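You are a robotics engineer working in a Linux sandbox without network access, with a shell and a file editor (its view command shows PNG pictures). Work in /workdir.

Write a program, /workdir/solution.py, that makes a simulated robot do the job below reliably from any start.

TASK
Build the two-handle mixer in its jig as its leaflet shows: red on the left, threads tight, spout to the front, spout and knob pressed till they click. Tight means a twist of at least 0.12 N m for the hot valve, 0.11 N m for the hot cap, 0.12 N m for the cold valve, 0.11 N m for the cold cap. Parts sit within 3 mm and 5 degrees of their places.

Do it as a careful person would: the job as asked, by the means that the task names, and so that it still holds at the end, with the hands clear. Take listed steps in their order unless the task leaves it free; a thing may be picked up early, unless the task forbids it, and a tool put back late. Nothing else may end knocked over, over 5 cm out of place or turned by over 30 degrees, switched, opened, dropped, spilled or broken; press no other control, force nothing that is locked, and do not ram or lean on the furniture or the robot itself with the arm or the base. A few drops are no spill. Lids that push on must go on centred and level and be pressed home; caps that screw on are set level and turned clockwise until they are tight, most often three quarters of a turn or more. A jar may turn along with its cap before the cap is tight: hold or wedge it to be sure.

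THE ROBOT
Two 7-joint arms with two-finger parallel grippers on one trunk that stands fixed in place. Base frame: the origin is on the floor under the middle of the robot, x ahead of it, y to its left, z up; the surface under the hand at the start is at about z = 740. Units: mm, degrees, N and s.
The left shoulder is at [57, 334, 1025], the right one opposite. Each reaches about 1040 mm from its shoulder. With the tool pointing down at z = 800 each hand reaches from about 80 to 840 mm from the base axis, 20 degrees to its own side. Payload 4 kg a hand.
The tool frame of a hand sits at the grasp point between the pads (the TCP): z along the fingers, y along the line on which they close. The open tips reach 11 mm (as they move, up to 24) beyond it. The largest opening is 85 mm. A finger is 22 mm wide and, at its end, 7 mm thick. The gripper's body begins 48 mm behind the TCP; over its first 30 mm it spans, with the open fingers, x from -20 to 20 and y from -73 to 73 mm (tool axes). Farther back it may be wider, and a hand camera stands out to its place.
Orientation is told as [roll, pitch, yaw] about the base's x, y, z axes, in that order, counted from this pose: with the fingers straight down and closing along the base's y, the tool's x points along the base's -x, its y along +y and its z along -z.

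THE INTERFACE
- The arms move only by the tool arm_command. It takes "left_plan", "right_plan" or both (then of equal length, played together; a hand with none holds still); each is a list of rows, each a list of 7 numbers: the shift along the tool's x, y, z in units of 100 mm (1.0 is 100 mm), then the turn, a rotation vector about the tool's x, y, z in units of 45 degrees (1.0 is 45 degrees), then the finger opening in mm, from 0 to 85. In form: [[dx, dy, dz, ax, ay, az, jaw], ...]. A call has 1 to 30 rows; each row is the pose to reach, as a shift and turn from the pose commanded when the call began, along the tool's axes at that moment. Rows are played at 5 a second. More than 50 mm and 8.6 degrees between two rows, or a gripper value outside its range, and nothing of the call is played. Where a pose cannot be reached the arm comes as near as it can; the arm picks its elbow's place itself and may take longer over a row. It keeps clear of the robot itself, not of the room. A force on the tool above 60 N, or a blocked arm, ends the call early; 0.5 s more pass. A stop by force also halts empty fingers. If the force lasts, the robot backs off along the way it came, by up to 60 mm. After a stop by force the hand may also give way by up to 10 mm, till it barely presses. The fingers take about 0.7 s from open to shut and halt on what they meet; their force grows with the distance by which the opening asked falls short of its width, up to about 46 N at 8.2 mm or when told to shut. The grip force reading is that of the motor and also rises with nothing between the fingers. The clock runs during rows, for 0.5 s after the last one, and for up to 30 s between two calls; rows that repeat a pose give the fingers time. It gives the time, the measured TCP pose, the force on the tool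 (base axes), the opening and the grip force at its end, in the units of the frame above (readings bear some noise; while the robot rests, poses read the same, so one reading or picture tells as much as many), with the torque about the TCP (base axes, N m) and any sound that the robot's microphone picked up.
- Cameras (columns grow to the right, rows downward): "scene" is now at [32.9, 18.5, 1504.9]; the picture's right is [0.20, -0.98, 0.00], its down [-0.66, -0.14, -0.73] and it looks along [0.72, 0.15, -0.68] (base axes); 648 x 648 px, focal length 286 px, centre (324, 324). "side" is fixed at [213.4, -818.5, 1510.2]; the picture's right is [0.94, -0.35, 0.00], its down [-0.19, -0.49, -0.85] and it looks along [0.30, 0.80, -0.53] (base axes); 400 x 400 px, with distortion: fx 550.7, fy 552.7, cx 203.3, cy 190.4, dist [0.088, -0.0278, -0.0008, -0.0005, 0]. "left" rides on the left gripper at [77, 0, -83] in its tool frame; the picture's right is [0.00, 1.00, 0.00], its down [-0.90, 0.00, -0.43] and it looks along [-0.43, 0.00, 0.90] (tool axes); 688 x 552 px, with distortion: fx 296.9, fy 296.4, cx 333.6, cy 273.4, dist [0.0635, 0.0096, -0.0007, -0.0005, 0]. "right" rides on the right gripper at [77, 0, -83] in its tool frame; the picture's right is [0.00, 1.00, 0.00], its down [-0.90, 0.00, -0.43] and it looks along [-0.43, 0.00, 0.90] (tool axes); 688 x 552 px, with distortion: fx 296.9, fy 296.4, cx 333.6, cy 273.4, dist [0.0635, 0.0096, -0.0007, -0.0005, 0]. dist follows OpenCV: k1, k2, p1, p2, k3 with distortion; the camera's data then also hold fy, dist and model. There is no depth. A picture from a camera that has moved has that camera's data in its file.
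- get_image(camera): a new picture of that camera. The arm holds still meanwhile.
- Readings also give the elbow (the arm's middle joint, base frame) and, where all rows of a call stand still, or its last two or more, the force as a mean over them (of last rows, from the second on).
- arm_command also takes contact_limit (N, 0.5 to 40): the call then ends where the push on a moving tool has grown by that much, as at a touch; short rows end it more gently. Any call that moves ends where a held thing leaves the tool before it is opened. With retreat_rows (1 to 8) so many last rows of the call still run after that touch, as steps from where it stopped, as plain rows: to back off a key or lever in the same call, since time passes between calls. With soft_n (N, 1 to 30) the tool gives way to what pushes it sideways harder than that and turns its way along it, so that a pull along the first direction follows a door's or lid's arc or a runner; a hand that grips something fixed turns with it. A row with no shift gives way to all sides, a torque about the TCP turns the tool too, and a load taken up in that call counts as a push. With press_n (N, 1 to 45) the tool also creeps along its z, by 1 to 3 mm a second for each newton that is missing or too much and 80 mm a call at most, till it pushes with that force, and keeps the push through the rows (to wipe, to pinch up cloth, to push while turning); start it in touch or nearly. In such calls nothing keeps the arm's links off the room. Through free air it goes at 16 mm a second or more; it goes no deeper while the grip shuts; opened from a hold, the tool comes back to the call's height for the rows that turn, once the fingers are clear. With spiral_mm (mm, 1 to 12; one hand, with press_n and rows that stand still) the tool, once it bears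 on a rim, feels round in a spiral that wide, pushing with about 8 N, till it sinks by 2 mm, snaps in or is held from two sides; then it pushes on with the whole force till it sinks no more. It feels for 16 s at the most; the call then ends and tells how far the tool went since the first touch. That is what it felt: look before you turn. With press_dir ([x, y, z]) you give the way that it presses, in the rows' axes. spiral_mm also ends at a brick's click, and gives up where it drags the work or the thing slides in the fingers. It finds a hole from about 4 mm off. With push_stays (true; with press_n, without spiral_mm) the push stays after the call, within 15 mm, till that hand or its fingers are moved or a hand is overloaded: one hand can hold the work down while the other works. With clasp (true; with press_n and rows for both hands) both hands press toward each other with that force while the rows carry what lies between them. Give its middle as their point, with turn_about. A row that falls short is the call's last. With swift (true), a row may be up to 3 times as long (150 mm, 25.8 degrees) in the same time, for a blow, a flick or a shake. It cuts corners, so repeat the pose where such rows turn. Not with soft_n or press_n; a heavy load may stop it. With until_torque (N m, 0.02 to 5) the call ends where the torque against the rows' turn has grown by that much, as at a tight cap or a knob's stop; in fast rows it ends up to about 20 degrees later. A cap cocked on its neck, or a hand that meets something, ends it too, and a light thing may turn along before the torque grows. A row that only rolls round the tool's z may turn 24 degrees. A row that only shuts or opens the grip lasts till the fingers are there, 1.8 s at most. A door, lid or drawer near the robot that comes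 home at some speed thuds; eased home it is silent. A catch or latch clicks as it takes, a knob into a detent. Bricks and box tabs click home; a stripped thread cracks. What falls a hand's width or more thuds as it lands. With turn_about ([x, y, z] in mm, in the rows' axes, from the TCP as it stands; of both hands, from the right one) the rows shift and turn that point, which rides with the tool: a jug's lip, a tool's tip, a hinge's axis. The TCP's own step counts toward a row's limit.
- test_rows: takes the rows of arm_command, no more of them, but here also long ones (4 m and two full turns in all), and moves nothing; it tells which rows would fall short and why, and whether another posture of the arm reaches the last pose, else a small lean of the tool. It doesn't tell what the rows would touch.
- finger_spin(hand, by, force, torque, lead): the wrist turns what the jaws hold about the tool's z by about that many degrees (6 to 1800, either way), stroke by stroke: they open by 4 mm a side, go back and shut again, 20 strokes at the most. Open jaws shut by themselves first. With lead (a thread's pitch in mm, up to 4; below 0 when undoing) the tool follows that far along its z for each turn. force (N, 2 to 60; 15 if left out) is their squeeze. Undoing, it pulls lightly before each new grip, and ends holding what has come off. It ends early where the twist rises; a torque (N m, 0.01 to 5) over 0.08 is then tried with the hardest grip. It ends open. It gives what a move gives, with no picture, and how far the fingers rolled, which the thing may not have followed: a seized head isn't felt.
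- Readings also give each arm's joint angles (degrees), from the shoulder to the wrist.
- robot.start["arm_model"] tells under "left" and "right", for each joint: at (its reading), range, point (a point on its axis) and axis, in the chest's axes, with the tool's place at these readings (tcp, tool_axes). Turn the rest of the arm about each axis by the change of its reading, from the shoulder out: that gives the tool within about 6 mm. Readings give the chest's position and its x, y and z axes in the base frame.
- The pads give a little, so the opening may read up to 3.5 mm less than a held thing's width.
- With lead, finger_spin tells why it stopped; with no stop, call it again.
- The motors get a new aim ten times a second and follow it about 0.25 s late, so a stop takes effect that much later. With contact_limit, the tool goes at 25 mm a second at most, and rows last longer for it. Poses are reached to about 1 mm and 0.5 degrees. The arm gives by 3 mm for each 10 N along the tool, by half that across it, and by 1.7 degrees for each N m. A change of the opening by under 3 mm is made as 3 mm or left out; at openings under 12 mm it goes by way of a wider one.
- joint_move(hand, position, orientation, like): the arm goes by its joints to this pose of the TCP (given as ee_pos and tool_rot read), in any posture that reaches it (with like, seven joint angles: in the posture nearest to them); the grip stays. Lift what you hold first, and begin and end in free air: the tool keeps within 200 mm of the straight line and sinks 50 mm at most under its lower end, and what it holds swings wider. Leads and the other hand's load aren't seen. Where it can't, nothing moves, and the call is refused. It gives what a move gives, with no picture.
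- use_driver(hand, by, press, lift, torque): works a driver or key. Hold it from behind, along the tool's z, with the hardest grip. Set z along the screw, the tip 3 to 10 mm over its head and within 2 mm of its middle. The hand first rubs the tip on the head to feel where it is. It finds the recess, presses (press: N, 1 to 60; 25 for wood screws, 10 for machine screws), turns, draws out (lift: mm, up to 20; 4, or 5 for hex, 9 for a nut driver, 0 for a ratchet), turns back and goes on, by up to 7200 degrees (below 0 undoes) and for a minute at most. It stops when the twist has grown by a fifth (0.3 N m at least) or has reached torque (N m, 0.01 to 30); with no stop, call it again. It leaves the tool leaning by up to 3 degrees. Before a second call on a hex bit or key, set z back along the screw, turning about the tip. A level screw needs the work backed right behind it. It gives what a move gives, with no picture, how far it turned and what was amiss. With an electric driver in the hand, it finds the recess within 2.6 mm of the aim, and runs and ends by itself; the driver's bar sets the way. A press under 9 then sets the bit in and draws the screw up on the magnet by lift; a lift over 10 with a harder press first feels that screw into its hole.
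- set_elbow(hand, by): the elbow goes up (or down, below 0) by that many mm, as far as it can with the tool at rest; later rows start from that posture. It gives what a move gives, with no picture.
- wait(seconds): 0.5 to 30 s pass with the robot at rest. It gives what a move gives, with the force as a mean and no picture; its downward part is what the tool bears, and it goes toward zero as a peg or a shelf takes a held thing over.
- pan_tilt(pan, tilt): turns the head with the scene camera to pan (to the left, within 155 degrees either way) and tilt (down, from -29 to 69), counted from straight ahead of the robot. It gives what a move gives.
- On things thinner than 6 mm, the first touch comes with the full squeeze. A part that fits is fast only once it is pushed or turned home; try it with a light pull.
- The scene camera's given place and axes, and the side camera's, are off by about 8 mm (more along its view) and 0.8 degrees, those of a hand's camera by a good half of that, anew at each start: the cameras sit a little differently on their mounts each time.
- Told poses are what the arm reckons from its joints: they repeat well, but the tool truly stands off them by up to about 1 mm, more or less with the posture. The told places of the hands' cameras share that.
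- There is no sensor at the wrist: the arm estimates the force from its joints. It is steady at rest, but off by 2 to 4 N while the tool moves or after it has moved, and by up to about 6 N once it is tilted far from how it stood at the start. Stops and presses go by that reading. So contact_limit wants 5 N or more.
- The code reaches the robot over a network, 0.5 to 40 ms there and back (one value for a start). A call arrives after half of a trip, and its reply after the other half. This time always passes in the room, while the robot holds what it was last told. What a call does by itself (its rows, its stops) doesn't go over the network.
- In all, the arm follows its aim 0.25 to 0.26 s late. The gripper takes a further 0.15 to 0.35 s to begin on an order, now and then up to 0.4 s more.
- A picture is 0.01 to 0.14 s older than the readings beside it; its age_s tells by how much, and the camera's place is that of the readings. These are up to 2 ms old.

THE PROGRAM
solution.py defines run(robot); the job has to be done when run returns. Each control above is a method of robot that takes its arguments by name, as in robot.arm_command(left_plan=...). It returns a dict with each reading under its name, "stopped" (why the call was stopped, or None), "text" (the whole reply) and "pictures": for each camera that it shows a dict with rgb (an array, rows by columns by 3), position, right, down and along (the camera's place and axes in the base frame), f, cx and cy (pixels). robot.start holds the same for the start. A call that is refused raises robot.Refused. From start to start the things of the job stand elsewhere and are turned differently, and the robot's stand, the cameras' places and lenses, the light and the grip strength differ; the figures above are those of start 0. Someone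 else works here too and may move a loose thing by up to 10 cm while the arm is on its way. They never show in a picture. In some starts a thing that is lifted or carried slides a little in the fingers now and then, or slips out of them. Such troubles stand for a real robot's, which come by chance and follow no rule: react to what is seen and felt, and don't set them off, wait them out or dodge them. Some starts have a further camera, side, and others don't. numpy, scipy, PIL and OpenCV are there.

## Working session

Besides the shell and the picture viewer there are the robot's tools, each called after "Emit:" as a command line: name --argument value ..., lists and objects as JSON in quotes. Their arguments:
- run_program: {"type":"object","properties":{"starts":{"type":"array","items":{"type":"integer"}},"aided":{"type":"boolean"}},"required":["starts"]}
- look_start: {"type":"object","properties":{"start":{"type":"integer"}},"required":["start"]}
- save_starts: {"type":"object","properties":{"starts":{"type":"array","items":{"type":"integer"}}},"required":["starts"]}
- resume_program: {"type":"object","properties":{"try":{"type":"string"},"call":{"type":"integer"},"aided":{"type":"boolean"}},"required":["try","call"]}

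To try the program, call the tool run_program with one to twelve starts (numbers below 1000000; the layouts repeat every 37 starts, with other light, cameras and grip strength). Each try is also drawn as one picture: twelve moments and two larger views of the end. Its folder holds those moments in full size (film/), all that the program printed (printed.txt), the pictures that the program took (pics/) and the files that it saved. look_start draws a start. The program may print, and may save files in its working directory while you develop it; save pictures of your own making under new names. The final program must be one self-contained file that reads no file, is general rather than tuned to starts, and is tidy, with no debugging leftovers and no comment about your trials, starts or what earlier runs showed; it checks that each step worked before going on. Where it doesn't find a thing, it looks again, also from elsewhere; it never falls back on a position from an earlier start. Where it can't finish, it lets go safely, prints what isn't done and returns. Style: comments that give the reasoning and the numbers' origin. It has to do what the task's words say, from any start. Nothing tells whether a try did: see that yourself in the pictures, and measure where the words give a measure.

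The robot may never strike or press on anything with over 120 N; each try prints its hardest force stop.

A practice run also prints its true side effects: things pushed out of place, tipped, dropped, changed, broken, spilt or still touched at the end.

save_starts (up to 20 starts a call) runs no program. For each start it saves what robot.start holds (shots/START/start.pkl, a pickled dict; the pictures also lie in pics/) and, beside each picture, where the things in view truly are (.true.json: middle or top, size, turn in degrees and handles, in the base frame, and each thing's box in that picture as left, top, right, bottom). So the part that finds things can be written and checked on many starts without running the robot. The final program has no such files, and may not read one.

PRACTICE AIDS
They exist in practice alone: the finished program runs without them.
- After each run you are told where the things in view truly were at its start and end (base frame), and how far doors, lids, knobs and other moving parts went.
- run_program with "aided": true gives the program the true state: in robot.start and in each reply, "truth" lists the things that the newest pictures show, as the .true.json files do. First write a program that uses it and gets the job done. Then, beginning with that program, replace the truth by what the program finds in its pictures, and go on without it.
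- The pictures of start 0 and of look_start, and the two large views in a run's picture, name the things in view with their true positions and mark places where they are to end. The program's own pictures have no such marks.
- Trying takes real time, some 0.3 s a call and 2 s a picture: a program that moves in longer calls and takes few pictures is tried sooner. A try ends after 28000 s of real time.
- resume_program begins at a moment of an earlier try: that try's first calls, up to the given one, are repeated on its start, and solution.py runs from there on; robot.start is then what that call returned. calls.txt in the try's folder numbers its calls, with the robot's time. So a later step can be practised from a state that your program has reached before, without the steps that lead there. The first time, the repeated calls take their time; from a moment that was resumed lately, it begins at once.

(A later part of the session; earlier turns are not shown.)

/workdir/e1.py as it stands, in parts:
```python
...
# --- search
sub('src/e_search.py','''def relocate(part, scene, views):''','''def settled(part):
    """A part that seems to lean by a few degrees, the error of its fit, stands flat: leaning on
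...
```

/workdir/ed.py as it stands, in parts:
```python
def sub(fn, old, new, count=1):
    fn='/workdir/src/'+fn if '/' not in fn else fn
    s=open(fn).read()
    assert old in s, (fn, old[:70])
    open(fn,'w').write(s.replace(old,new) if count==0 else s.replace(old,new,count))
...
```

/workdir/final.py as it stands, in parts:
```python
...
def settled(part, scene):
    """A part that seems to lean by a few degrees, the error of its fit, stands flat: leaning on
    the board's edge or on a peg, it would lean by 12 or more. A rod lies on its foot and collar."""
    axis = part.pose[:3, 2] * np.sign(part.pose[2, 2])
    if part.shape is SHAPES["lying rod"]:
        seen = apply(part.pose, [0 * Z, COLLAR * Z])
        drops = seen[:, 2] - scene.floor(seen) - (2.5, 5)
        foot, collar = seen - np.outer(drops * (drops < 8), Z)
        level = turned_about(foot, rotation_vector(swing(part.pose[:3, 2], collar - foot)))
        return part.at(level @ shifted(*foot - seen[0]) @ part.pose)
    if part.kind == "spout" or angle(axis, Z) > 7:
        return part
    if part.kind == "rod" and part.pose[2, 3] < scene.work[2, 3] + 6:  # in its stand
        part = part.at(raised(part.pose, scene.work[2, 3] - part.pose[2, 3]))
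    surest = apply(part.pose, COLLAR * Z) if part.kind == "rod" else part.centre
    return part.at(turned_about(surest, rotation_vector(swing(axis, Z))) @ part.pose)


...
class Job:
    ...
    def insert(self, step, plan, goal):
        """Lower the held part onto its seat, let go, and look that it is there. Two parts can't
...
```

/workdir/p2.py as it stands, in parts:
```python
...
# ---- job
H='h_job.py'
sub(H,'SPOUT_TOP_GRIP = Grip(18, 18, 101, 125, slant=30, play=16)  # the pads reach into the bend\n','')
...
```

```bash
cd /workdir && sed -n 1990,2523p final.py
```

```text
    def missing(self):
        kinds = [step.kind for step in STEPS if step.name not in self.scene.mounted]
        for thing in self.scene.loose:
            kinds.remove(thing.kind)
        return kinds

    def lose(self, part, point):
        self.scene.loose = [thing for thing in self.scene.loose if thing.tag is not part.tag]
        self.last_seen[part.kind] = point

    def find(self, step):
        """The part for the step. An unknown one is sought where it was last, then all over."""
        scene, views = self.scene, []
        last = self.last_seen.get(step.kind, scene.work[:3, 3]) * [1, 1, 0] + scene.work[2, 3] * Z
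        places = sorted(apply(scene.work, np.c_[LOOKOUTS, np.zeros(len(LOOKOUTS))]),
                        key=lambda place: np.linalg.norm(place - last))
        for place, count in [(last, 3)] + [(place, 2) for place in places]:
            if step.kind not in self.missing():
                break
            # A ring stands in for whatever may lie there, to get views past the body.
            stand_in = Thing("ring", shifted(*place))
            views = views[-5:] + self.look_at(place, 190, count, None, stand_in)
            for thing in list(scene.loose):
                near = views_of(thing.sample, views, scene.things(thing), 3)
                if (len(near) > 1
                        and likeness(refine(thing, near), near, scene.things()) < LIKELY / 2):
                    self.lose(thing, thing.centre)
            self.seek_on_seat(step, views)
            if step.name in scene.mounted:
                return None
            search(self.missing(), scene, views)
        parts = [thing for thing in scene.loose if thing.kind == step.kind]
        if not parts:
            scene.mirages = []
            raise Lost(f"the {step.name} wasn't found")
        seat = apply(scene.work, (step.x, step.y, step.home))
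        return min(parts, key=lambda part: np.linalg.norm((part.centre - seat)[:2]))

    def seated(self, step):
        """The step's mounted part, in the base frame."""
        return self.scene.placed(self.scene.mounted[step.name])[0]

    def on_seat(self, step, views, heights):
        """The step's part fitted over its seat from these heights above home, how far above home
        it is, and its likeness."""
        scene, others = self.scene, self.scene.things() + self.held
        part = self.seated(step) if step.name in scene.mounted else Thing(step.kind, None)
        leans = [np.eye(4)]
        if step.kind in ("rod", "knob"):
            leans += [turned_about(ROD_PIVOT, towards(side), ROD_LEAN)
                      for side in range(0, 360, 45)]
        poses = [scene.work @ lean @ shifted(step.x, step.y, step.home + height) @ spin
                 for lean in leans for height in heights
                 for spin in spins(step.kind, PERIOD.get(step.kind, 0))]
        play = 0.5 if step.kind in ("rod", "knob", "spout") else 0.1
        aside = 1 if step.kind == "handle" else play  # lest the board's error pass for a turn
        rise = 0.3 if step.kind == "rod" else 2
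        spread = aside, aside, rise, 2 * play, 2 * play, 5
        part = best_fit(part, poses, views, others, spread=spread)
        return part, part.pose[2, 3] - scene.work[2, 3] - step.home, likeness(part, views, others)

    def seek_on_seat(self, step, views):
        """A part that was let go over its seat may have got there, or be stuck on the way."""
        seat = Thing(step.kind, self.scene.work @ shifted(step.x, step.y, step.home))
        views = views_of(seat.sample[seat.sample[:, 2] > seat.centre[2]], views, [], 3)
        if len(views) > 1:
            heights = np.arange(0, step.entry - step.home + 3, 3)
            part, height, score = self.on_seat(step, views, heights)
            if score > 1.2 * LIKELY and height < step.proud + 2:
                self.mount(step, part)
            elif score > 1.2 * LIKELY:
                self.scene.loose.append(part)

    def mount(self, step, part):
        """Note the part as sitting on its seat. Only rod, knob and spout have play to lean."""
        seen = inv(self.scene.work) @ part.pose
        height = step.home + step.proud * (step.name not in self.fast)
        pose = shifted(step.x, step.y, height) @ turned(Z, heading(seen[:3, 0]))
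        if step.kind in ("rod", "knob"):
            top = apply(seen, part.shape.high[2] * Z)
            lean = turned_about(ROD_PIVOT, rotation_vector(swing(Z, top - ROD_PIVOT)))
            pose = lean @ pose
            if step.kind == "knob":
                self.scene.mounted["rod"].pose = lean @ shifted(step.x, step.y, ROD_FOOT)
        elif step.kind == "spout":
            pose = raised(seen, height - seen[2, 3])
        self.scene.mounted[step.name] = part.at(pose)

    def measure(self, step, views=None):
        """Refit a mounted part, from near by if the views leave a doubt. Returns how far above
        home it is."""
        for views in (views, None):
            views = views or self.look_closely(self.seated(step))
            track(self.scene, views)
            part, height, score = self.on_seat(step, views, {0, step.proud})
            # The thin rod's outline finds more edges by chance.
            if score > (1 if step is ROD else 0.7) * LIKELY and height < step.proud + 2.5:
                self.mount(step, part)
                return height
        del self.scene.mounted[step.name]
        self.lose(part, part.centre)
        raise Trouble(f"the {step.name} isn't on its seat")

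    # Carrying.
    def bring(self, step, part):
        """Take the part to its seat, or to where it can be taken better."""
        scene = self.scene
        plan, _ = plan_step(self.arms, scene, part, step, self.arms)
        views = self.look_closely(part, plan and plan.arm)
        self.last_seen.setdefault(part.kind, part.centre)
        part = relocate(part, scene, views)
        if not part:
            raise Trouble(f"the {step.name} isn't where it was")
        # The arm that has looked shares its errors with the pictures, so it has the first turn.
        for arm in sorted(self.arms, key=lambda arm: arm is not self.busy):
            plan, direct = plan_step(self.arms, scene, part, step, [arm])
            if plan:
                break
        else:
            scene.loose.remove(part)
            scene.mirages.append(part)
            raise Trouble(f"the hands can't get at the {step.name}")
        goal = self.pick(part, plan, views)
        if direct:
            self.come_forward(arm)
            self.insert(step, plan, goal)
        else:
            self.set_down(arm, plan.put @ plan.grasp, plan.grip)

    def reach_in(self, arm, tool):
        """The last of the way to a grasp. A touch just short of it is the table under the tips."""
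        self.trying.append(tool)
        arm.move(backed_off(tool, 22))
        short = arm.feel(tool)
        if short > 3.5:
            raise Trouble("something is in the fingers' way")
        if short > 1.2:
            arm.move(backed_off(arm.aim, 1))

    @staticmethod
    def grasp(arm, grip, name, jaw=0):
        arm.grip(jaw)
        if not grip.narrow - 3.5 < arm.gap < grip.wide + 2:  # the pads give by up to 3.5 mm
            raise Trouble(f"the {name} isn't between the fingers")

    def let_go(self, arm, grip):
        """Open well clear of the part, as far as its neighbours allow, and back away. Pads that
        spring open give it a twist, so they first ease off in steps. The gripper makes no step
        under 3 mm, and none at an opening under 12."""
        points = self.scene.obstacles()
        for more in (-1, 3.6, 3.6) if arm.gap > 13 else ():
            arm.grip(arm.gap + more)

        def roomy(boxes):
            return floor_clearance(self.scene, arm.pose, boxes) > 2 and all(
                hand_clearance(backed_off(arm.pose, back), boxes[:4], points) > 5
                for back in (0, 15, 30, APPROACH))

        plays = [play for play in (24, 18, 13) if roomy(hand_boxes(grip.wide + play))]
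        arm.grip(grip.wide + max(plays + [grip.play]))
        arm.move(backed_off(arm.aim, APPROACH), 15)

    def pick(self, part, plan, views):
        """Take the part and lift it. Returns the pose that the plan is to give it."""
        scene, arm, grip = self.scene, plan.arm, plan.grip
        arm.jaw = grip.wide + grip.play
        self.go(arm, backed_off(plan.take @ plan.grasp, APPROACH))
        view, others = arm.look(), scene.things(part)
        seen = settled(refine(part, views + [view], others, (2, 2, 2, 2, 2, 2), (3, 2, 1.5)), scene)
        fit = agreement(refine(seen, [view], others, (0.3,) * 6, (3, 2)), [view], others)
        self.lose(part, part.centre)
        if fit < 0.12:  # bare board gives about 0.05
            raise Trouble(f"the {part.kind} has been moved")
        tool = seen.pose @ inv(part.pose) @ plan.take @ plan.grasp
        self.reach_in(arm, tool)
        self.grasp(arm, grip, part.kind)
        x, _, z = (inv(arm.pose) @ tool)[:3, 3]
        held = inv(plan.take @ plan.grasp) @ part.pose
        if grip is HANDLE_GRIP:  # its arms centre it on the pads
            x = 0
        if grip is VALVE_GRIP:  # the pads turn the hexagon to their liking
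            held = inv(plan.grasp) @ turned(Z, 30 if arm.gap < 24 else 0)
        self.load, self.origin = Thing(part.kind, shifted(x, 0, z) @ held), (tool, grip)
        out = way_out(scene, seen)
        if out[2] < LIFT - 1:
            arm.feel(arm.within_reach(shifted(*out) @ arm.aim))
        arm.move(arm.within_reach(raised(arm.aim, LIFT)), 12)
        return plan.put @ plan.grasp @ held

    def come_forward(self, arm):
        """The hands can hardly get at the strip behind the jig, so a part from the back of the
        board is carried round beside the jig and not over that strip."""
        x, y, _ = apply(inv(self.scene.work) @ arm.aim, self.load.centre)
        shift = self.scene.work[:3, :3] @ (-x, np.copysign(max(180 - abs(y), 0), y), 0)
        via = shifted(*shift) @ arm.aim
        if (x > 70 and arm.effort(via) < np.inf
                and room_gauge(self.scene, arm.gap, self.load)(via) > 10):
            self.go(arm, via)

    def lower(self, arm, tool, near, may_search=True):
        """Feel down to this pose or a little beyond, and round the rim if that is in the way.
        Returns whether the tool ends near the pose."""
        self.trying.append(tool)
        at_rest = arm.push
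        short = arm.feel(raised(tool, -2)) - 2
        if short > near and may_search:
            arm.spiral()
            arm.ease(at_rest)
            short = arm.feel(raised(arm.aim, tool[2, 3] - 2 - arm.aim[2, 3])) - 2
        arm.ease(at_rest)
        return short <= near

    def sight_rod(self, arm):
        """The rod's tip as it stands now: it may topple in its guide at any time. The knob in the
        hand would hide it, so the camera steps aside."""
        aside = arm.aim[:3, :3] @ (25 * CAMERA_DOWN)
        arm.move(arm.within_reach(shifted(*aside * np.sign(aside[2])) @ arm.aim))
        rod, _, score = self.on_seat(ROD, [arm.look()], [0])
        if score > 0.7 * LIKELY:
            self.mount(ROD, rod)
        return apply(self.seated(ROD).pose, rod.shape.high[2] * Z)

    def insert(self, step, plan, goal):
        """Lower the held part onto its seat, let go, and look that it is there. Two parts can't
        feel round for their places. The knob would drag the rod along, so it is aimed anew; the
        rod swings in the pads once it has missed, so it has to be taken anew."""
        scene, arm, goal = self.scene, plan.arm, inv(self.scene.work) @ goal
        depth = step.entry - goal[2, 3]
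        near = np.clip(depth - 13, 3.5, 16)  # a part that is 13 mm on slides the rest by itself
        for _ in range({"knob": 3, "rod": 1}.get(step.kind, 2)):
            self.go(arm, raised(scene.work @ goal, depth + HOVER) @ inv(self.load.pose))
            track(scene, [arm.look()], self.held)
            seat = scene.work @ goal
            if step.kind == "knob":
                seat = shifted(*(self.sight_rod(arm) - seat[:3, 3])[:2]) @ seat
            tool = seat @ inv(self.load.pose)
            arm.move(raised(tool, depth + HOVER - 2))
            if self.lower(arm, tool, near, may_search=step.kind not in ("knob", "rod")):
                break
            arm.move(raised(arm.aim, tool[2, 3] + depth + HOVER - arm.aim[2, 3]), 12)
        else:
            raise Trouble(f"the {step.name} won't go in")
        part, self.load = self.load, None
        self.mount(step, part.at(scene.work @ shifted(step.x, step.y, step.home)
                                 @ turned(Z, heading(goal[:3, 0]))))
        self.let_go(arm, plan.grip)
        self.measure(step, None if step.kind in ("handle", "rod", "spout") else [arm.look()])

    def set_down(self, arm, tool, grip):
        self.go(arm, raised(tool, LIFT))
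        self.lower(arm, tool, 7)
        part, self.load = self.load, None
        self.last_seen[part.kind] = apply(arm.pose, part.centre)
        self.let_go(arm, grip)

    def recover(self):
        """Leave the hand empty and in free air. A part that it still holds goes back to where it
        was taken or, failing that, straight down."""
        arm = self.busy
        if self.load and arm.gap > 2.5:
            tool, grip = self.origin
            spot = tool[:3, 3]
            if self.scene.adrift:  # its place has slid too; a front corner is clear of the jig
                spot = apply(self.scene.work, (-80, 280 * arm.side, 0))
            elif self.load.kind == "rod":  # it would miss its narrow stand
                spot, _ = free_spots(self.scene, self.load)
            tool = shifted(*(spot - tool[:3, 3])[:2]) @ tool
            with suppress(Trouble):
                arm.move(arm.within_reach(raised(arm.aim, 20)), 10)
                if arm.gap > 2.5:  # by now, fingers that have lost it are shut
                    return self.set_down(arm, tool, grip)
        if self.load and arm.gap > 2.5:
            with suppress(Trouble):
                arm.feel(raised(arm.aim, TABLE_TOP - arm.aim[2, 3]))
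        if self.load:
            self.last_seen[self.load.kind], self.load = arm.pose[:3, 3], None
        if arm:
            with suppress(Trouble):
                arm.grip(max(arm.jaw, arm.gap + 14))
                arm.move(arm.within_reach(backed_off(arm.aim, APPROACH)), 10)
            if arm.contorted:
                with suppress(Trouble):
                    self.park()

    # Making parts fast.
    def screw(self, step):
        """Turn the part clockwise, stroke by stroke, till the thread's end stops it."""
        scene, grip = self.scene, GRIPS[step.kind][0]
        part = scene.mounted[step.name]
        hexagon = grip is VALVE_GRIP
        home = shifted(step.x, step.y, step.home) @ turned(Z, heading(part.pose[:3, 0]))
        arm, grasp, stroke = plan_turning(
            self.arms, scene, part.at(scene.work @ home), grip,
            range(30, 360, 60) if hexagon else range(0, 360, 20), 60 if hexagon else 10, 300)
        opening, length = grip.wide + grip.play, 360 * step.proud / step.pitch
        total, stops = self.turned.get(step.name, 0), []
        most = max(total, length) + 360

        def tool(turn, total):
            height = max(1 - total / length, 0) * step.proud
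            return raised(scene.work @ home, height) @ turned(Z, -turn) @ grasp

        def between(start, end):
            return np.linspace(start, end, int(abs(end - start) / ROW_TURN) + 2)[1:]

        def twist(start, end, **options):
            """Returns how far into the stroke the hand got, and whether the torque stopped it."""
            poses = [tool(turn, total + turn) for turn in between(start, end)]
            stopped = arm.play(poses, **options)
            if stopped and "torque" not in stopped:
                raise Trouble(f"the {arm.name} arm stopped: {stopped}")
            across = (inv(scene.work @ home) @ arm.pose @ inv(grasp))[:3, 0]
            return wrap(-heading(across) - stroke / 2) + stroke / 2, bool(stopped)

        def valve_stroke():
            """A tight valve's corners pry the fingers apart, which takes 0.22 N m or more: a
            squeeze of 20 N on 11 mm. Near the thread's end the hand goes in short bits, lest the
            pads jump a corner."""
            self.grasp(arm, grip, step.name, grip.narrow - 5)
            width, made, stopped, free_run = arm.gap, 0, False, length - 20 - total
            while made < stroke - 3 and arm.gap < width + 1:
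                width = min(width, arm.gap)
                if made < free_run - 10 and not stopped:
                    made, stopped = twist(made, min(free_run, stroke), until_torque=TWIST)
                else:
                    made, stopped = twist(made, min(made + 10, stroke))
            return made, arm.gap >= width + 1

        def cap_stroke():
            """The joints' friction may end a turn too, but not three times in a row."""
            self.grasp(arm, grip, step.name)
            made = 0
            while made < stroke - 5:
                made, stopped = twist(made, stroke, until_torque=TWIST)
                stops.extend([total + made] * stopped)
                if len(stops) > 2 and stops[-1] - stops[-3] < 70:
                    return made, True
            return made, False

        def next_stroke(made):
            arm.grip(opening)
            arm.follow([tool(turn, total) for turn in between(made, 0)])

        arm.jaw = opening
        self.go(arm, backed_off(tool(0, total), APPROACH))
        track(scene, [arm.look()])
        self.reach_in(arm, tool(0, total))
        while True:
            made, tight = valve_stroke() if hexagon else cap_stroke()
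            total = self.turned[step.name] = total + made
            if tight or total > most:
                break
            next_stroke(made)
        if tight and not hexagon:
            # A stopped hand swings back a little and may undo the cap or the valve under it, so
            # the last turn runs its course. The pads slip at about 0.3 N m: well over what is
            # asked, and too little to harm a thread.
            next_stroke(made)
            self.grasp(arm, grip, step.name)
            twist(0, 30)
        arm.grip(opening)
        arm.move(backed_off(arm.aim, APPROACH), 15)
        # If the stop didn't come where the thread ends, the part's height has to tell.
        if not (tight and abs(total - length) < 120) and self.measure(step) > 1.2:
            raise Trouble(f"the {step.name} isn't tight")
        self.fast.add(step.name)
        self.mount(step, self.seated(step))

    def click(self, step, arm):
        """Press harder and harder till the click is heard. Small steps of force let pads that
        begin to slip go only a few millimetres."""
        at_rest, point = arm.push, apply(arm.pose, tip_reach(arm.gap) * Z)
        for force in range(12, 46, 3):
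            stopped = arm.press(force, point)
            sunk = point[2] - apply(arm.pose, tip_reach(arm.gap) * Z)[2]
            if self.readings["clicked"]:
                self.fast.add(step.name)
            if self.readings["clicked"] or stopped or sunk > 5:
                break
        arm.ease(at_rest)

    def press_knob(self, step):
        """The knob clicks only while it is straight on the rod, and a push on its top cocks it
        unless the pushing face is level. So the pads hold it; they pass on 23 to 31 N. If that
        is too little, the flat of the shut fingers takes over."""
        self.hold_knob(step)
        if step.name not in self.fast:
            self.touch_knob(step)

    def touch_knob(self, step):
        """Lay the shut fingers on the knob, draw the rod upright by it, and press it if it hasn't
        clicked yet."""
        knob = self.seated(step)
        top = apply(knob.pose, knob.shape.high[2] * Z)
        arm, tool = plan_knob_touch(self.arms, self.scene, knob, top, step.name not in self.fast)
        arm.jaw = 0
        self.go(arm, raised(tool, 25))
        arm.move(raised(tool, 8))
        arm.feel(raised(tool, -3))
        arm.move(shifted(*(apply(self.scene.work, ROD_PIVOT) - top)[:2]) @ arm.aim, 1)
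        if step.name not in self.fast:
            self.click(step, arm)
        arm.move(raised(arm.aim, LIFT), 15)
        self.measure(step)

    def hold_knob(self, step):
        """Take the knob, stand the rod upright by it, and press it if it hasn't clicked yet."""
        knob = self.seated(step)
        upright = turned_about(apply(self.scene.work, ROD_PIVOT),
                               rotation_vector(swing(knob.pose[:3, 2], Z)))
        plan = plan_move(self.arms, self.scene, knob,
                         Berths(spun(upright @ knob.pose, range(0, 360, 10)), 0, 1))
        if not plan:  # the spout may leave no room for the fingers
            return self.touch_knob(step)
        arm, grip, tool = plan.arm, plan.grip, plan.take @ plan.grasp
        arm.jaw = grip.wide + grip.play
        self.go(arm, backed_off(tool, APPROACH))
        self.reach_in(arm, tool)
        self.grasp(arm, grip, step.name)
        arm.move(upright @ tool, 2)
        self.mount(step, knob.at(upright @ knob.pose))
        if step.name not in self.fast:
            self.click(step, arm)
        self.let_go(arm, grip)
        self.measure(step)

    def stand_up_rod(self, step):
        for _ in range(3):
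            if tilt(self.seated(step).pose) > ROD_LEAN / 2:
                self.hold_knob(step)

    def press_spout(self, step):
        """Held from above at the start of its bend, the spout follows the hand's turn and is
        pressed along its axis. It is turned to the front first: once home it is stiff."""
        scene, spout, grip = self.scene, self.seated(step), SPOUT_TOP_GRIP
        height = step.home + step.proud * (step.name not in self.fast)
        front = scene.work @ shifted(step.x, step.y, height) @ turned(Z, 180)
        off = self.swivel(step)
        arm, grasp = plan_spout_press(self.arms, scene, spout, (front, front @ turned(Z, off)))
        arm.jaw = grip.wide + grip.play
        tool = front @ turned(Z, off) @ grasp
        self.go(arm, backed_off(tool, APPROACH))
        self.reach_in(arm, tool)
        self.grasp(arm, grip, step.name)
        arm.follow([front @ turned(Z, turn) @ grasp
                    for turn in np.linspace(off, 0, int(abs(off) / 5) + 2)[1:]])
        self.mount(step, spout.at(front))
        if step.name not in self.fast:
            self.click(step, arm)
        self.let_go(arm, grip)
        self.measure(step)

    def swivel(self, step):
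        """How far the mounted part is turned from pointing to the front."""
        return wrap(heading(self.scene.mounted[step.name].pose[:3, 0]) - 180, PERIOD[step.kind])

    def check_square(self, step):
        """A handle may turn a little as it is let go; once seated it turns only with its valve, so
        one that is askew has to come off again. A close look tells its turn to about 1 degree;
        twice that is taken off the 5 that are allowed."""
        if abs(self.swivel(step)) > 3:
            self.scene.loose.append(self.seated(step))
            del self.scene.mounted[step.name]
            raise Trouble(f"the {step.name} is askew")

    def install(self, step):
        self.readings["clicked"], searches = False, 0
        self.scene.mirages, self.scene.tried = [], []
        for attempt in range(ATTEMPTS):
            self.trying = []
            try:
                if self.scene.adrift:
                    self.survey()
                if attempt and step.name in self.scene.mounted:
                    self.measure(step)
                part = step.name not in self.scene.mounted and self.find(step)
                if part:
                    self.bring(step, part)
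                if step.name not in self.scene.mounted:
                    continue
                if step.pitch:
                    self.screw(step)
                if step.kind == "handle" and attempt < ATTEMPTS / 2:
                    self.check_square(step)
                if step.clicks and step.name not in self.fast:
                    (self.press_knob if step.kind == "knob" else self.press_spout)(step)
                    if step.name not in self.fast:
                        raise Trouble(f"the {step.name} didn't click")
                if step.kind == "knob":
                    self.stand_up_rod(step)
                if step.kind == "spout" and abs(self.swivel(step)) > 3:
                    self.press_spout(step)
                    raise Trouble("the spout didn't point to the front")
                self.last_seen.pop(step.kind, None)
                self.done.append(step.name)
                return
            except Trouble as trouble:
                print(f"{step.name}: {trouble}")
                self.scene.tried += self.trying
                self.recover()
                searches += isinstance(trouble, Lost)
                if searches == 2:
                    break
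        raise Trouble(f"gave up on the {step.name}")

    def inspect(self):
        """A last look at all that shows of the mixer; the valves are under their shrouds."""
        views = self.look_at(apply(self.scene.work, 110 * Z), 130, 4)
        for step in STEPS[2:]:
            try:
                self.measure(step, views)
                if step.kind == "knob":  # the spout's click may have toppled the rod
                    self.stand_up_rod(step)
            except Trouble as trouble:
                print(f"{step.name}: {trouble}")
                self.recover()
            if step.name not in self.scene.mounted:
                self.done.remove(step.name)


def run(robot):
    job = Job(robot)
    try:
        job.survey()
        for step in STEPS:
            job.install(step)
        job.inspect()
    except Exception as trouble:  # whatever it is, the hands are to let go
        print(f"Stopped: {trouble}.")
        job.recover()
    with suppress(Trouble):
        job.park()
    left = [step.name for step in STEPS if step.name not in job.done]
    print(f"Not done: {', '.join(left)}." if left else "The mixer is built.")
```

```bash
cd /workdir && cat > /tmp/p.py <<'EOF'
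import sys; sys.path.insert(0,'/workdir')
from ed import sub
sub('h_job.py','''"""Leave the hand empty and in free air. A part that it still holds goes back to where it
        was taken or, failing that, straight down."""''','''"""Leave the hand empty and in free air. A part that it still holds is set down where it
        was taken, or at a free spot or, failing that, straight below."""''')
sub('e_search.py','''the board's edge or on a peg, it would lean by 12 or more. A rod lies on its foot and collar."""''','''the board's edge or on a peg, it would lean by 12 or more. A rod lies on its foot and collar,
    or stands on the board inside its stand."""''')
EOF
python /tmp/p.py && ./final.sh && python unused.py; cp final.py solution.py; awk 'length>100' solution.py | wc -l; grep -nE "DEV|truth|open\(|pickle|import os|start [0-9]" solution.py; python -c "import ast;ast.parse(open('solution.py').read())"; md5sum solution.py; cp -r src v/src_044; df -h /workdir | tail -1; free -m; ls runs | tail -30
```

```text
0
2cc132cb42e03a142d8541035d673da2  solution.py
/dev/vda        252G  7.9G   74G  10% /
               total        used        free      shared  buff/cache   available
Mem:            3984         384        3147          13         694        3600
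Swap:              0           0           0
038_start15
038_start21
038_start3
038_start34
038_start35
038_start36
038_start6
038_start66
038_start70
039_start21
040_start21
041_start111
041_start113
041_start116
041_start118
041_start124
041_start125
041_start128
041_start132
041_start143
042_start116
043_start200
043_start205
043_start209
043_start215
043_start226
043_start232
043_start235
043_start239
043_start246
```

Emit:
run_program --starts '[1001,1004,1007,1011,1016,1022,1026,1028,1032]' --aided false

```text
start 1001: the program ran to its end; ended at 1104 s after 499 calls; force stops 0; side effects: none; picture: runs/044_start1001/film.png
truly, at the start (base frame, mm): bell shroud middle [488.0, 412.0, 769.0], turned 48.0 degrees; cross handle middle [625.0, 310.0, 760.0], turned -90.0 degrees; bell shroud middle [535.0, -65.0, 769.0], turned -90.0 degrees; cross handle middle [630.0, 4.0, 760.0], turned 39.0 degrees; spout ring middle [628.0, 458.0, 758.0], turned -168.0 degrees; waste rod middle [730.0, 0.0, 797.0], turned -90.0 degrees; hot valve middle [533.0, 203.0, 761.0], turned 32.0 degrees; hot cap middle [579.0, 520.0, 747.0], turned 49.0 degrees; cold valve middle [535.0, 10.0, 784.0], turned -90.0 degrees; cold cap middle [535.0, -140.0, 757.0], turned -90.0 degrees; swan spout middle [740.0, 336.0, 834.0], turned -180.0 degrees; rod knob middle [630.0, -110.0, 760.0], turned -90.0 degrees; tap body middle [607.0, 150.0, 793.0], turned -90.0 degrees; tap board middle [640.0, 150.0, 763.0], turned -90.0 degrees
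truly, at the end (base frame, mm): bell shroud middle [601.0, 200.0, 825.0], turned -128.0 degrees; cross handle middle [600.0, 201.0, 856.0], turned 179.0 degrees; bell shroud middle [600.0, 99.0, 825.0], turned 157.0 degrees; cross handle middle [600.0, 99.0, 856.0], turned -91.0 degrees; spout ring middle [600.0, 149.0, 814.0], turned 42.0 degrees; waste rod middle [634.0, 149.0, 836.0], turned -150.0 degrees; hot valve middle [600.0, 200.0, 842.0], turned 120.0 degrees; hot cap middle [600.0, 200.0, 874.0], turned -109.0 degrees; cold valve middle [600.0, 98.0, 842.0], turned 100.0 degrees; cold cap middle [600.0, 98.0, 874.0], turned -126.0 degrees; swan spout middle [558.0, 149.0, 893.0], turned -90.0 degrees; rod knob middle [634.0, 149.0, 886.0], turned -179.0 degrees; tap body middle [607.0, 149.0, 793.0], turned -90.0 degrees; microfibre cloth middle [709.0, -333.0, 760.0], its own corners [[682.0, -233.0, 743.0], [689.0, -373.0, 742.0], [677.0, -426.0, 767.0], [800.0, -221.0, 742.0]], 31% lying open
The mixer is built.

start 1004: the program ran to its end; ended at 1312 s after 612 calls; force stops 0; side effects: none; picture: runs/044_start1004/film.png
truly, at the start (base frame, mm): bell shroud middle [601.0, 293.0, 769.0], turned 123.0 degrees; cross handle middle [725.0, 210.0, 760.0], turned -90.0 degrees; bell shroud middle [635.0, -165.0, 769.0], turned -90.0 degrees; cross handle middle [725.0, -110.0, 760.0], turned -90.0 degrees; spout ring middle [733.0, 389.0, 758.0], turned -96.0 degrees; waste rod middle [830.0, -100.0, 797.0], turned -90.0 degrees; hot valve middle [582.0, 17.0, 761.0], turned -163.0 degrees; hot cap middle [571.0, 355.0, 753.0], turned -160.0 degrees; cold valve middle [635.0, -90.0, 784.0], turned -90.0 degrees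; cold cap middle [635.0, -240.0, 757.0], turned -90.0 degrees; swan spout middle [840.0, 237.0, 834.0], turned -179.0 degrees; rod knob middle [747.0, -186.0, 757.0], turned 47.0 degrees; tap body middle [707.0, 50.0, 793.0], turned -90.0 degrees
truly, at the end (base frame, mm): bell shroud middle [700.0, 101.0, 825.0], turned -6.0 degrees; cross handle middle [700.0, 101.0, 856.0], turned -89.0 degrees; bell shroud middle [699.0, -1.0, 825.0], turned -129.0 degrees; cross handle middle [699.0, -1.0, 856.0], turned -91.0 degrees; spout ring middle [699.0, 50.0, 814.0], turned 122.0 degrees; waste rod middle [734.0, 50.0, 836.0], turned -72.0 degrees; hot valve middle [700.0, 101.0, 842.0], turned 141.0 degrees; hot cap middle [700.0, 101.0, 874.0], turned 39.0 degrees; cold valve middle [699.0, -1.0, 842.0], turned -170.0 degrees; cold cap middle [699.0, -1.0, 874.0], turned -104.0 degrees; swan spout middle [657.0, 51.0, 893.0], turned -91.0 degrees; rod knob middle [734.0, 50.0, 886.0], turned -103.0 degrees
cold cap: the part slipped out of the fingers
spout: the part slipped out of the fingers
The mixer is built.

start 1007: the program ran to its end; ended at 1227 s after 537 calls; force stops 0; side effects: none; picture: runs/044_start1007/film.png
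truly, at the start (base frame, mm): bell shroud middle [534.0, 274.0, 769.0], turned -172.0 degrees; cross handle middle [613.0, 192.0, 760.0], turned -33.0 degrees; bell shroud middle [535.0, -215.0, 769.0], turned -90.0 degrees; cross handle middle [615.0, -132.0, 760.0], turned -108.0 degrees; spout ring middle [622.0, 292.0, 758.0], turned -85.0 degrees; waste rod middle [730.0, -150.0, 797.0], turned -90.0 degrees; hot valve middle [486.0, -89.0, 761.0], turned -74.0 degrees; hot cap middle [460.0, 297.0, 747.0], turned -117.0 degrees; cold valve middle [535.0, -140.0, 784.0], turned -90.0 degrees; cold cap middle [535.0, -290.0, 757.0], turned -90.0 degrees; swan spout middle [740.0, 187.0, 834.0], turned -179.0 degrees; rod knob middle [610.0, -250.0, 757.0], turned -137.0 degrees; tap body middle [607.0, 0.0, 793.0], turned -90.0 degrees; tap board middle [640.0, 0.0, 763.0], turned -90.0 degrees
truly, at the end (base frame, mm): bell shroud middle [601.0, 51.0, 825.0], turned -137.0 degrees; cross handle middle [600.0, 51.0, 856.0], turned -179.0 degrees; bell shroud middle [601.0, -51.0, 825.0], turned 108.0 degrees; cross handle middle [600.0, -51.0, 856.0], turned -89.0 degrees; spout ring middle [600.0, 0.0, 814.0], turned -126.0 degrees; waste rod middle [635.0, 0.0, 836.0], turned -63.0 degrees; hot valve middle [601.0, 51.0, 842.0], turned 129.0 degrees; hot cap middle [601.0, 51.0, 874.0], turned -168.0 degrees; cold valve middle [600.0, -51.0, 842.0], turned 90.0 degrees; cold cap middle [600.0, -51.0, 874.0], turned 88.0 degrees; swan spout middle [558.0, 0.0, 893.0], turned -90.0 degrees; rod knob middle [635.0, 0.0, 886.0], turned 150.0 degrees; microfibre cloth middle [709.0, -482.0, 760.0], its own corners [[682.0, -383.0, 743.0], [689.0, -522.0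, 742.0], [677.0, -576.0, 767.0], [800.0, -371.0, 742.0]], 31% lying open
hot shroud: the part slipped out of the fingers
The mixer is built.

start 1011: the program ran to its end; ended at 1146 s after 511 calls; force stops 0; side effects: none; picture: runs/044_start1011/film.png
truly, at the start (base frame, mm): bell shroud middle [505.0, 367.0, 769.0], turned -55.0 degrees; cross handle middle [654.0, 302.0, 760.0], turned -123.0 degrees; bell shroud middle [535.0, -65.0, 769.0], turned -90.0 degrees; cross handle middle [652.0, 2.0, 760.0], turned -115.0 degrees; spout ring middle [606.0, 414.0, 758.0], turned -177.0 degrees; waste rod middle [730.0, 0.0, 797.0], turned -90.0 degrees; hot valve middle [527.0, 127.0, 761.0], turned 65.0 degrees; hot cap middle [573.0, 529.0, 747.0], turned 54.0 degrees; cold valve middle [535.0, 10.0, 784.0], turned -90.0 degrees; cold cap middle [535.0, -140.0, 757.0], turned -90.0 degrees; swan spout middle [740.0, 337.0, 834.0], turned -179.0 degrees; rod knob middle [650.0, -124.0, 757.0], turned 39.0 degrees; tap body middle [607.0, 150.0, 793.0], turned -90.0 degrees; tap board middle [640.0, 150.0, 763.0], turned -90.0 degrees
truly, at the end (base frame, mm): bell shroud middle [601.0, 200.0, 825.0], turned 147.0 degrees; cross handle middle [600.0, 201.0, 856.0], turned -180.0 degrees; bell shroud middle [600.0, 99.0, 825.0], turned 119.0 degrees; cross handle middle [600.0, 98.0, 856.0], turned 179.0 degrees; spout ring middle [600.0, 150.0, 814.0], turned 29.0 degrees; waste rod middle [634.0, 149.0, 836.0], turned -158.0 degrees; hot valve middle [600.0, 201.0, 842.0], turned 151.0 degrees; hot cap middle [600.0, 201.0, 874.0], turned -134.0 degrees; cold valve middle [600.0, 99.0, 842.0], turned 100.0 degrees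; cold cap middle [600.0, 99.0, 874.0], turned -110.0 degrees; swan spout middle [558.0, 150.0, 893.0], turned -90.0 degrees; rod knob middle [634.0, 149.0, 886.0], turned -136.0 degrees; tap body middle [607.0, 150.0, 793.0], turned -90.0 degrees; microfibre cloth middle [709.0, -332.0, 760.0], its own corners [[682.0, -233.0, 743.0], [689.0, -372.0, 742.0], [677.0, -426.0, 767.0], [800.0, -221.0, 742.0]], 31% lying open
The mixer is built.

start 1016: the program ran to its end; ended at 1232 s after 585 calls; force stops 0; side effects: none; picture: runs/044_start1016/film.png
truly, at the start (base frame, mm): bell shroud middle [562.0, 290.0, 765.0], turned -81.0 degrees; cross handle middle [738.0, 245.0, 760.0], turned 169.0 degrees; bell shroud middle [635.0, -165.0, 769.0], turned -90.0 degrees; cross handle middle [725.0, -110.0, 760.0], turned -90.0 degrees; spout ring middle [803.0, 376.0, 758.0], turned -150.0 degrees; waste rod middle [830.0, -100.0, 797.0], turned -90.0 degrees; hot valve middle [624.0, 136.0, 761.0], turned -53.0 degrees; hot cap middle [678.0, 354.0, 757.0], turned 73.0 degrees; cold valve middle [635.0, -90.0, 784.0], turned -90.0 degrees; cold cap middle [635.0, -240.0, 757.0], turned -90.0 degrees; swan spout middle [840.0, 236.0, 834.0], turned -180.0 degrees; rod knob middle [732.0, -225.0, 757.0], turned 84.0 degrees; tap body middle [707.0, 50.0, 793.0], turned -90.0 degrees; tap board middle [740.0, 50.0, 763.0], turned -90.0 degrees
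truly, at the end (base frame, mm): bell shroud middle [700.0, 100.0, 825.0], turned 159.0 degrees; cross handle middle [701.0, 100.0, 856.0], turned 91.0 degrees; bell shroud middle [700.0, -2.0, 825.0], turned -132.0 degrees; cross handle middle [700.0, -2.0, 856.0], turned -88.0 degrees; spout ring middle [700.0, 50.0, 814.0], turned 148.0 degrees; waste rod middle [734.0, 49.0, 836.0], turned -69.0 degrees; hot valve middle [701.0, 100.0, 842.0], turned 114.0 degrees; hot cap middle [701.0, 100.0, 874.0], turned -71.0 degrees; cold valve middle [700.0, -2.0, 842.0], turned 148.0 degrees; cold cap middle [700.0, -2.0, 874.0], turned -169.0 degrees; swan spout middle [658.0, 50.0, 893.0], turned -90.0 degrees; rod knob middle [734.0, 49.0, 886.0], turned 180.0 degrees
The mixer is built.

start 1022: the program ran to its end; ended at 1206 s after 527 calls; force stops 0; side effects: none; picture: runs/044_start1022/film.png
truly, at the start (base frame, mm): bell shroud middle [465.0, 449.0, 764.0], turned -127.0 degrees; cross handle middle [625.0, 260.0, 760.0], turned -90.0 degrees; bell shroud middle [535.0, -115.0, 769.0], turned -90.0 degrees; cross handle middle [642.0, -37.0, 760.0], turned -15.0 degrees; spout ring middle [633.0, 458.0, 753.0], turned 176.0 degrees; waste rod middle [730.0, -50.0, 797.0], turned -90.0 degrees; hot valve middle [589.0, 318.0, 761.0], turned -24.0 degrees; hot cap middle [436.0, 343.0, 747.0], turned 104.0 degrees; cold valve middle [535.0, -40.0, 784.0], turned -90.0 degrees; cold cap middle [535.0, -190.0, 757.0], turned -90.0 degrees; swan spout middle [740.0, 287.0, 834.0], turned -179.0 degrees; rod knob middle [630.0, -160.0, 760.0], turned -90.0 degrees; tap body middle [607.0, 100.0, 793.0], turned -90.0 degrees
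truly, at the end (base frame, mm): bell shroud middle [601.0, 48.0, 825.0], turned 38.0 degrees; cross handle middle [601.0, 151.0, 856.0], turned 180.0 degrees; bell shroud middle [601.0, 150.0, 825.0], turned 129.0 degrees; cross handle middle [601.0, 49.0, 856.0], turned -2.0 degrees; spout ring middle [601.0, 100.0, 814.0], turned 22.0 degrees; waste rod middle [634.0, 100.0, 836.0], turned -44.0 degrees; hot valve middle [601.0, 151.0, 842.0], turned 120.0 degrees; hot cap middle [601.0, 151.0, 874.0], turned 102.0 degrees; cold valve middle [601.0, 49.0, 842.0], turned 100.0 degrees; cold cap middle [601.0, 49.0, 874.0], turned 164.0 degrees; swan spout middle [558.0, 99.0, 893.0], turned -90.0 degrees; rod knob middle [634.0, 100.0, 886.0], turned -156.0 degrees; microfibre cloth middle [709.0, -382.0, 760.0], its own corners [[682.0, -283.0, 743.0], [689.0, -422.0, 742.0], [677.0, -476.0, 767.0], [800.0, -271.0, 742.0]], 31% lying open
hot cap: the hot cap isn't between the fingers
The mixer is built.

start 1026: the program ran to its end; ended at 1269 s after 573 calls; force stops 0; side effects: none; picture: runs/044_start1026/film.png
truly, at the start (base frame, mm): bell shroud middle [441.0, 176.0, 759.0], turned -159.0 degrees; cross handle middle [650.0, 110.0, 760.0], turned 48.0 degrees; bell shroud middle [535.0, -265.0, 769.0], turned -90.0 degrees; cross handle middle [628.0, -243.0, 760.0], turned 3.0 degrees; spout ring middle [630.0, 257.0, 758.0], turned 127.0 degrees; waste rod middle [730.0, -200.0, 797.0], turned -90.0 degrees; hot valve middle [603.0, -179.0, 761.0], turned 28.0 degrees; hot cap middle [560.0, 299.0, 753.0], turned 31.0 degrees; cold valve middle [535.0, -190.0, 784.0], turned -90.0 degrees; cold cap middle [535.0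, -340.0, 757.0], turned -90.0 degrees; swan spout middle [740.0, 137.0, 834.0], turned -179.0 degrees; rod knob middle [630.0, -310.0, 760.0], turned -90.0 degrees; tap body middle [607.0, -50.0, 793.0], turned -90.0 degrees; tap board middle [640.0, -50.0, 763.0], turned -90.0 degrees
truly, at the end (base frame, mm): bell shroud middle [600.0, 1.0, 825.0], turned 103.0 degrees; cross handle middle [600.0, 1.0, 856.0], turned 2.0 degrees; bell shroud middle [600.0, -101.0, 825.0], turned -5.0 degrees; cross handle middle [600.0, -101.0, 856.0], turned -91.0 degrees; spout ring middle [600.0, -50.0, 814.0], turned 1.0 degrees; waste rod middle [634.0, -50.0, 836.0], turned -48.0 degrees; hot valve middle [600.0, 1.0, 842.0], turned 169.0 degrees; hot cap middle [600.0, 1.0, 874.0], turned -131.0 degrees; cold valve middle [600.0, -101.0, 842.0], turned 80.0 degrees; cold cap middle [600.0, -101.0, 874.0], turned 130.0 degrees; swan spout middle [557.0, -50.0, 893.0], turned -90.0 degrees; rod knob middle [634.0, -50.0, 886.0], turned -170.0 degrees; microfibre cloth middle [709.0, -532.0, 760.0], its own corners [[682.0, -433.0, 743.0], [689.0, -572.0, 742.0], [677.0, -626.0, 767.0], [801.0, -421.0, 742.0]], 31% lying open
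cold shroud: the shroud has been moved
hot cap: the part slipped out of the fingers
The mixer is built.

start 1028: the program ran to its end; ended at 1203 s after 576 calls; force stops 0; side effects: none; picture: runs/044_start1028/film.png
truly, at the start (base frame, mm): bell shroud middle [646.0, 274.0, 769.0], turned -119.0 degrees; cross handle middle [725.0, 160.0, 760.0], turned -90.0 degrees; bell shroud middle [635.0, -215.0, 769.0], turned -90.0 degrees; cross handle middle [744.0, -205.0, 760.0], turned 80.0 degrees; spout ring middle [755.0, 313.0, 758.0], turned 178.0 degrees; waste rod middle [830.0, -150.0, 797.0], turned -90.0 degrees; hot valve middle [561.0, -11.0, 751.0], turned -165.0 degrees; hot cap middle [560.0, 229.0, 747.0], turned -123.0 degrees; cold valve middle [635.0, -140.0, 784.0], turned -90.0 degrees; cold cap middle [635.0, -290.0, 757.0], turned -90.0 degrees; swan spout middle [840.0, 187.0, 834.0], turned -179.0 degrees; rod knob middle [730.0, -260.0, 760.0], turned -90.0 degrees; tap body middle [707.0, 0.0, 793.0], turned -90.0 degrees
truly, at the end (base frame, mm): bell shroud middle [701.0, 52.0, 825.0], turned 116.0 degrees; cross handle middle [701.0, 51.0, 856.0], turned -179.0 degrees; bell shroud middle [700.0, -51.0, 825.0], turned -147.0 degrees; cross handle middle [700.0, -51.0, 856.0], turned -180.0 degrees; spout ring middle [700.0, 0.0, 814.0], turned 50.0 degrees; waste rod middle [735.0, 0.0, 836.0], turned -56.0 degrees; hot valve middle [701.0, 51.0, 842.0], turned -71.0 degrees; hot cap middle [701.0, 51.0, 874.0], turned 175.0 degrees; cold valve middle [700.0, -51.0, 842.0], turned -109.0 degrees; cold cap middle [700.0, -51.0, 874.0], turned -170.0 degrees; swan spout middle [658.0, -1.0,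 893.0], turned -89.0 degrees; rod knob middle [735.0, 0.0, 886.0], turned -118.0 degrees
The mixer is built.

start 1032: the program ran to its end; ended at 1182 s after 541 calls; force stops 0; side effects: none; picture: runs/044_start1032/film.png
truly, at the start (base frame, mm): bell shroud middle [573.0, 289.0, 769.0], turned 30.0 degrees; cross handle middle [675.0, 210.0, 760.0], turned -90.0 degrees; bell shroud middle [585.0, -165.0, 769.0], turned -90.0 degrees; cross handle middle [675.0, -110.0, 760.0], turned -90.0 degrees; spout ring middle [669.0, 354.0, 758.0], turned -141.0 degrees; waste rod middle [780.0, -100.0, 797.0], turned -90.0 degrees; hot valve middle [585.0, 147.0, 761.0], turned 11.0 degrees; hot cap middle [512.0, 250.0, 747.0], turned -95.0 degrees; cold valve middle [585.0, -90.0, 784.0], turned -90.0 degrees; cold cap middle [585.0, -240.0, 757.0], turned -90.0 degrees; swan spout middle [790.0, 236.0, 834.0], turned -180.0 degrees; rod knob middle [684.0, -194.0, 757.0], turned 12.0 degrees; tap body middle [657.0, 50.0, 793.0], turned -90.0 degrees; tap board middle [690.0, 50.0, 763.0], turned -90.0 degrees
truly, at the end (base frame, mm): bell shroud middle [651.0, 102.0, 825.0], turned -165.0 degrees; cross handle middle [650.0, 101.0, 856.0], turned 180.0 degrees; bell shroud middle [651.0, -1.0, 825.0], turned -152.0 degrees; cross handle middle [650.0, 0.0, 856.0], turned -91.0 degrees; spout ring middle [650.0, 50.0, 814.0], turned 74.0 degrees; waste rod middle [684.0, 50.0, 836.0], turned -67.0 degrees; hot valve middle [651.0, 101.0, 842.0], turned 112.0 degrees; hot cap middle [651.0, 101.0, 874.0], turned 122.0 degrees; cold valve middle [650.0, -1.0, 842.0], turned -140.0 degrees; cold cap middle [650.0, -1.0,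 874.0], turned -173.0 degrees; swan spout middle [608.0, 50.0, 893.0], turned -89.0 degrees; rod knob middle [684.0, 50.0, 886.0], turned -142.0 degrees
cold cap: the cold cap isn't where it was
The mixer is built.
```

```bash
cd /workdir && md5sum solution.py final.py && ls runs/044_start1004 && cat runs/044_start1004/printed.txt && head -c 2500 runs/044_start1004/calls.txt
```

```text
2cc132cb42e03a142d8541035d673da2  solution.py
2cc132cb42e03a142d8541035d673da2  final.py
calls.txt
film
film.png
pics
printed.txt
solution.py
cold cap: the part slipped out of the fingers
spout: the part slipped out of the fingers
The mixer is built.
1 5.2 s arm_command
2 10.3 s arm_command
3 11.4 s pan_tilt
4 11.4 s get_image
5 15.8 s arm_command
6 15.8 s get_image
7 17.4 s arm_command
8 17.4 s get_image
9 21.2 s arm_command
10 21.2 s get_image
11 24.5 s arm_command
12 24.5 s get_image
13 27.1 s arm_command
14 27.1 s get_image
15 31.4 s arm_command
16 34.4 s arm_command
17 34.4 s get_image
18 40.1 s arm_command
19 40.1 s get_image
20 45.7 s arm_command
21 45.7 s get_image
22 51.3 s arm_command
23 51.3 s get_image
24 57.6 s arm_command
25 57.7 s get_image
26 63.4 s arm_command
27 63.4 s get_image
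28 69.0 s arm_command
29 73.3 s arm_command
30 73.3 s get_image
31 75.6 s arm_command
32 75.6 s get_image
33 79.5 s arm_command
34 79.5 s get_image
35 82.9 s arm_command
36 82.9 s get_image
37 85.4 s arm_command
38 85.4 s get_image
39 92.0 s arm_command
40 93.7 s arm_command
41 93.7 s get_image
42 99.6 s arm_command
43 99.6 s get_image
44 105.4 s arm_command
45 105.4 s get_image
46 111.0 s arm_command
47 111.0 s get_image
48 144.9 s arm_command
49 148.6 s arm_command
50 148.6 s get_image
51 153.8 s arm_command
52 153.8 s get_image
53 159.8 s arm_command
54 159.8 s get_image
55 160.7 s arm_command
56 162.1 s arm_command
57 163.2 s arm_command
58 164.3 s arm_command
59 168.2 s arm_command
60 169.3 s arm_command
61 170.4 s arm_command
62 171.1 s arm_command
63 171.1 s get_image
64 171.9 s arm_command
65 173.1 s arm_command
66 174.6 s arm_command
67 175.8 s arm_command
68 177.0 s arm_command
69 178.1 s arm_command
70 179.2 s arm_command
71 179.2 s get_image
72 181.8 s arm_command
73 182.6 s arm_command
74 186.0 s arm_command
75 189.3 s joint_move
76 193.3 s arm_command
77 193.4 s get_image
78 194.2 s arm_command
79 195.6 s arm_command
80 196.9 s arm_command
81 206.2 s arm_command
82 206.9 s arm_command
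83 208.0 s arm_command
84 214.5 s arm_command
85 215.8 s arm_command
86 222.7 s arm_command
87 223.4 s arm_command
88 224.5 s arm_command
89 231.0 s arm_command
90 232.3 s arm_command
91 238.9 s arm_command
92 239.7 s arm_command
93 240.8 s arm_command
94 247.2 s arm_command
95 248.0 s arm_command
96 249.5 s arm_command
97 256.0 s arm_command
98 256.7 s arm_command
99 257.8 s arm_command
100 264.4 s arm_command
101 266.1 s arm_command
102 269.6 s arm_command
103 270.5 s arm_command
104 271.4 s arm_command
105 272.3 s arm_command
106 273.4 s arm_command
107 274.5 s arm_command
108 278.7 s arm_command
109 282.4 s arm_command
110 282.4 s get_image
111 289.5 s arm_command
112 289.5 s get_image
113 292.5 s arm_command
11
```

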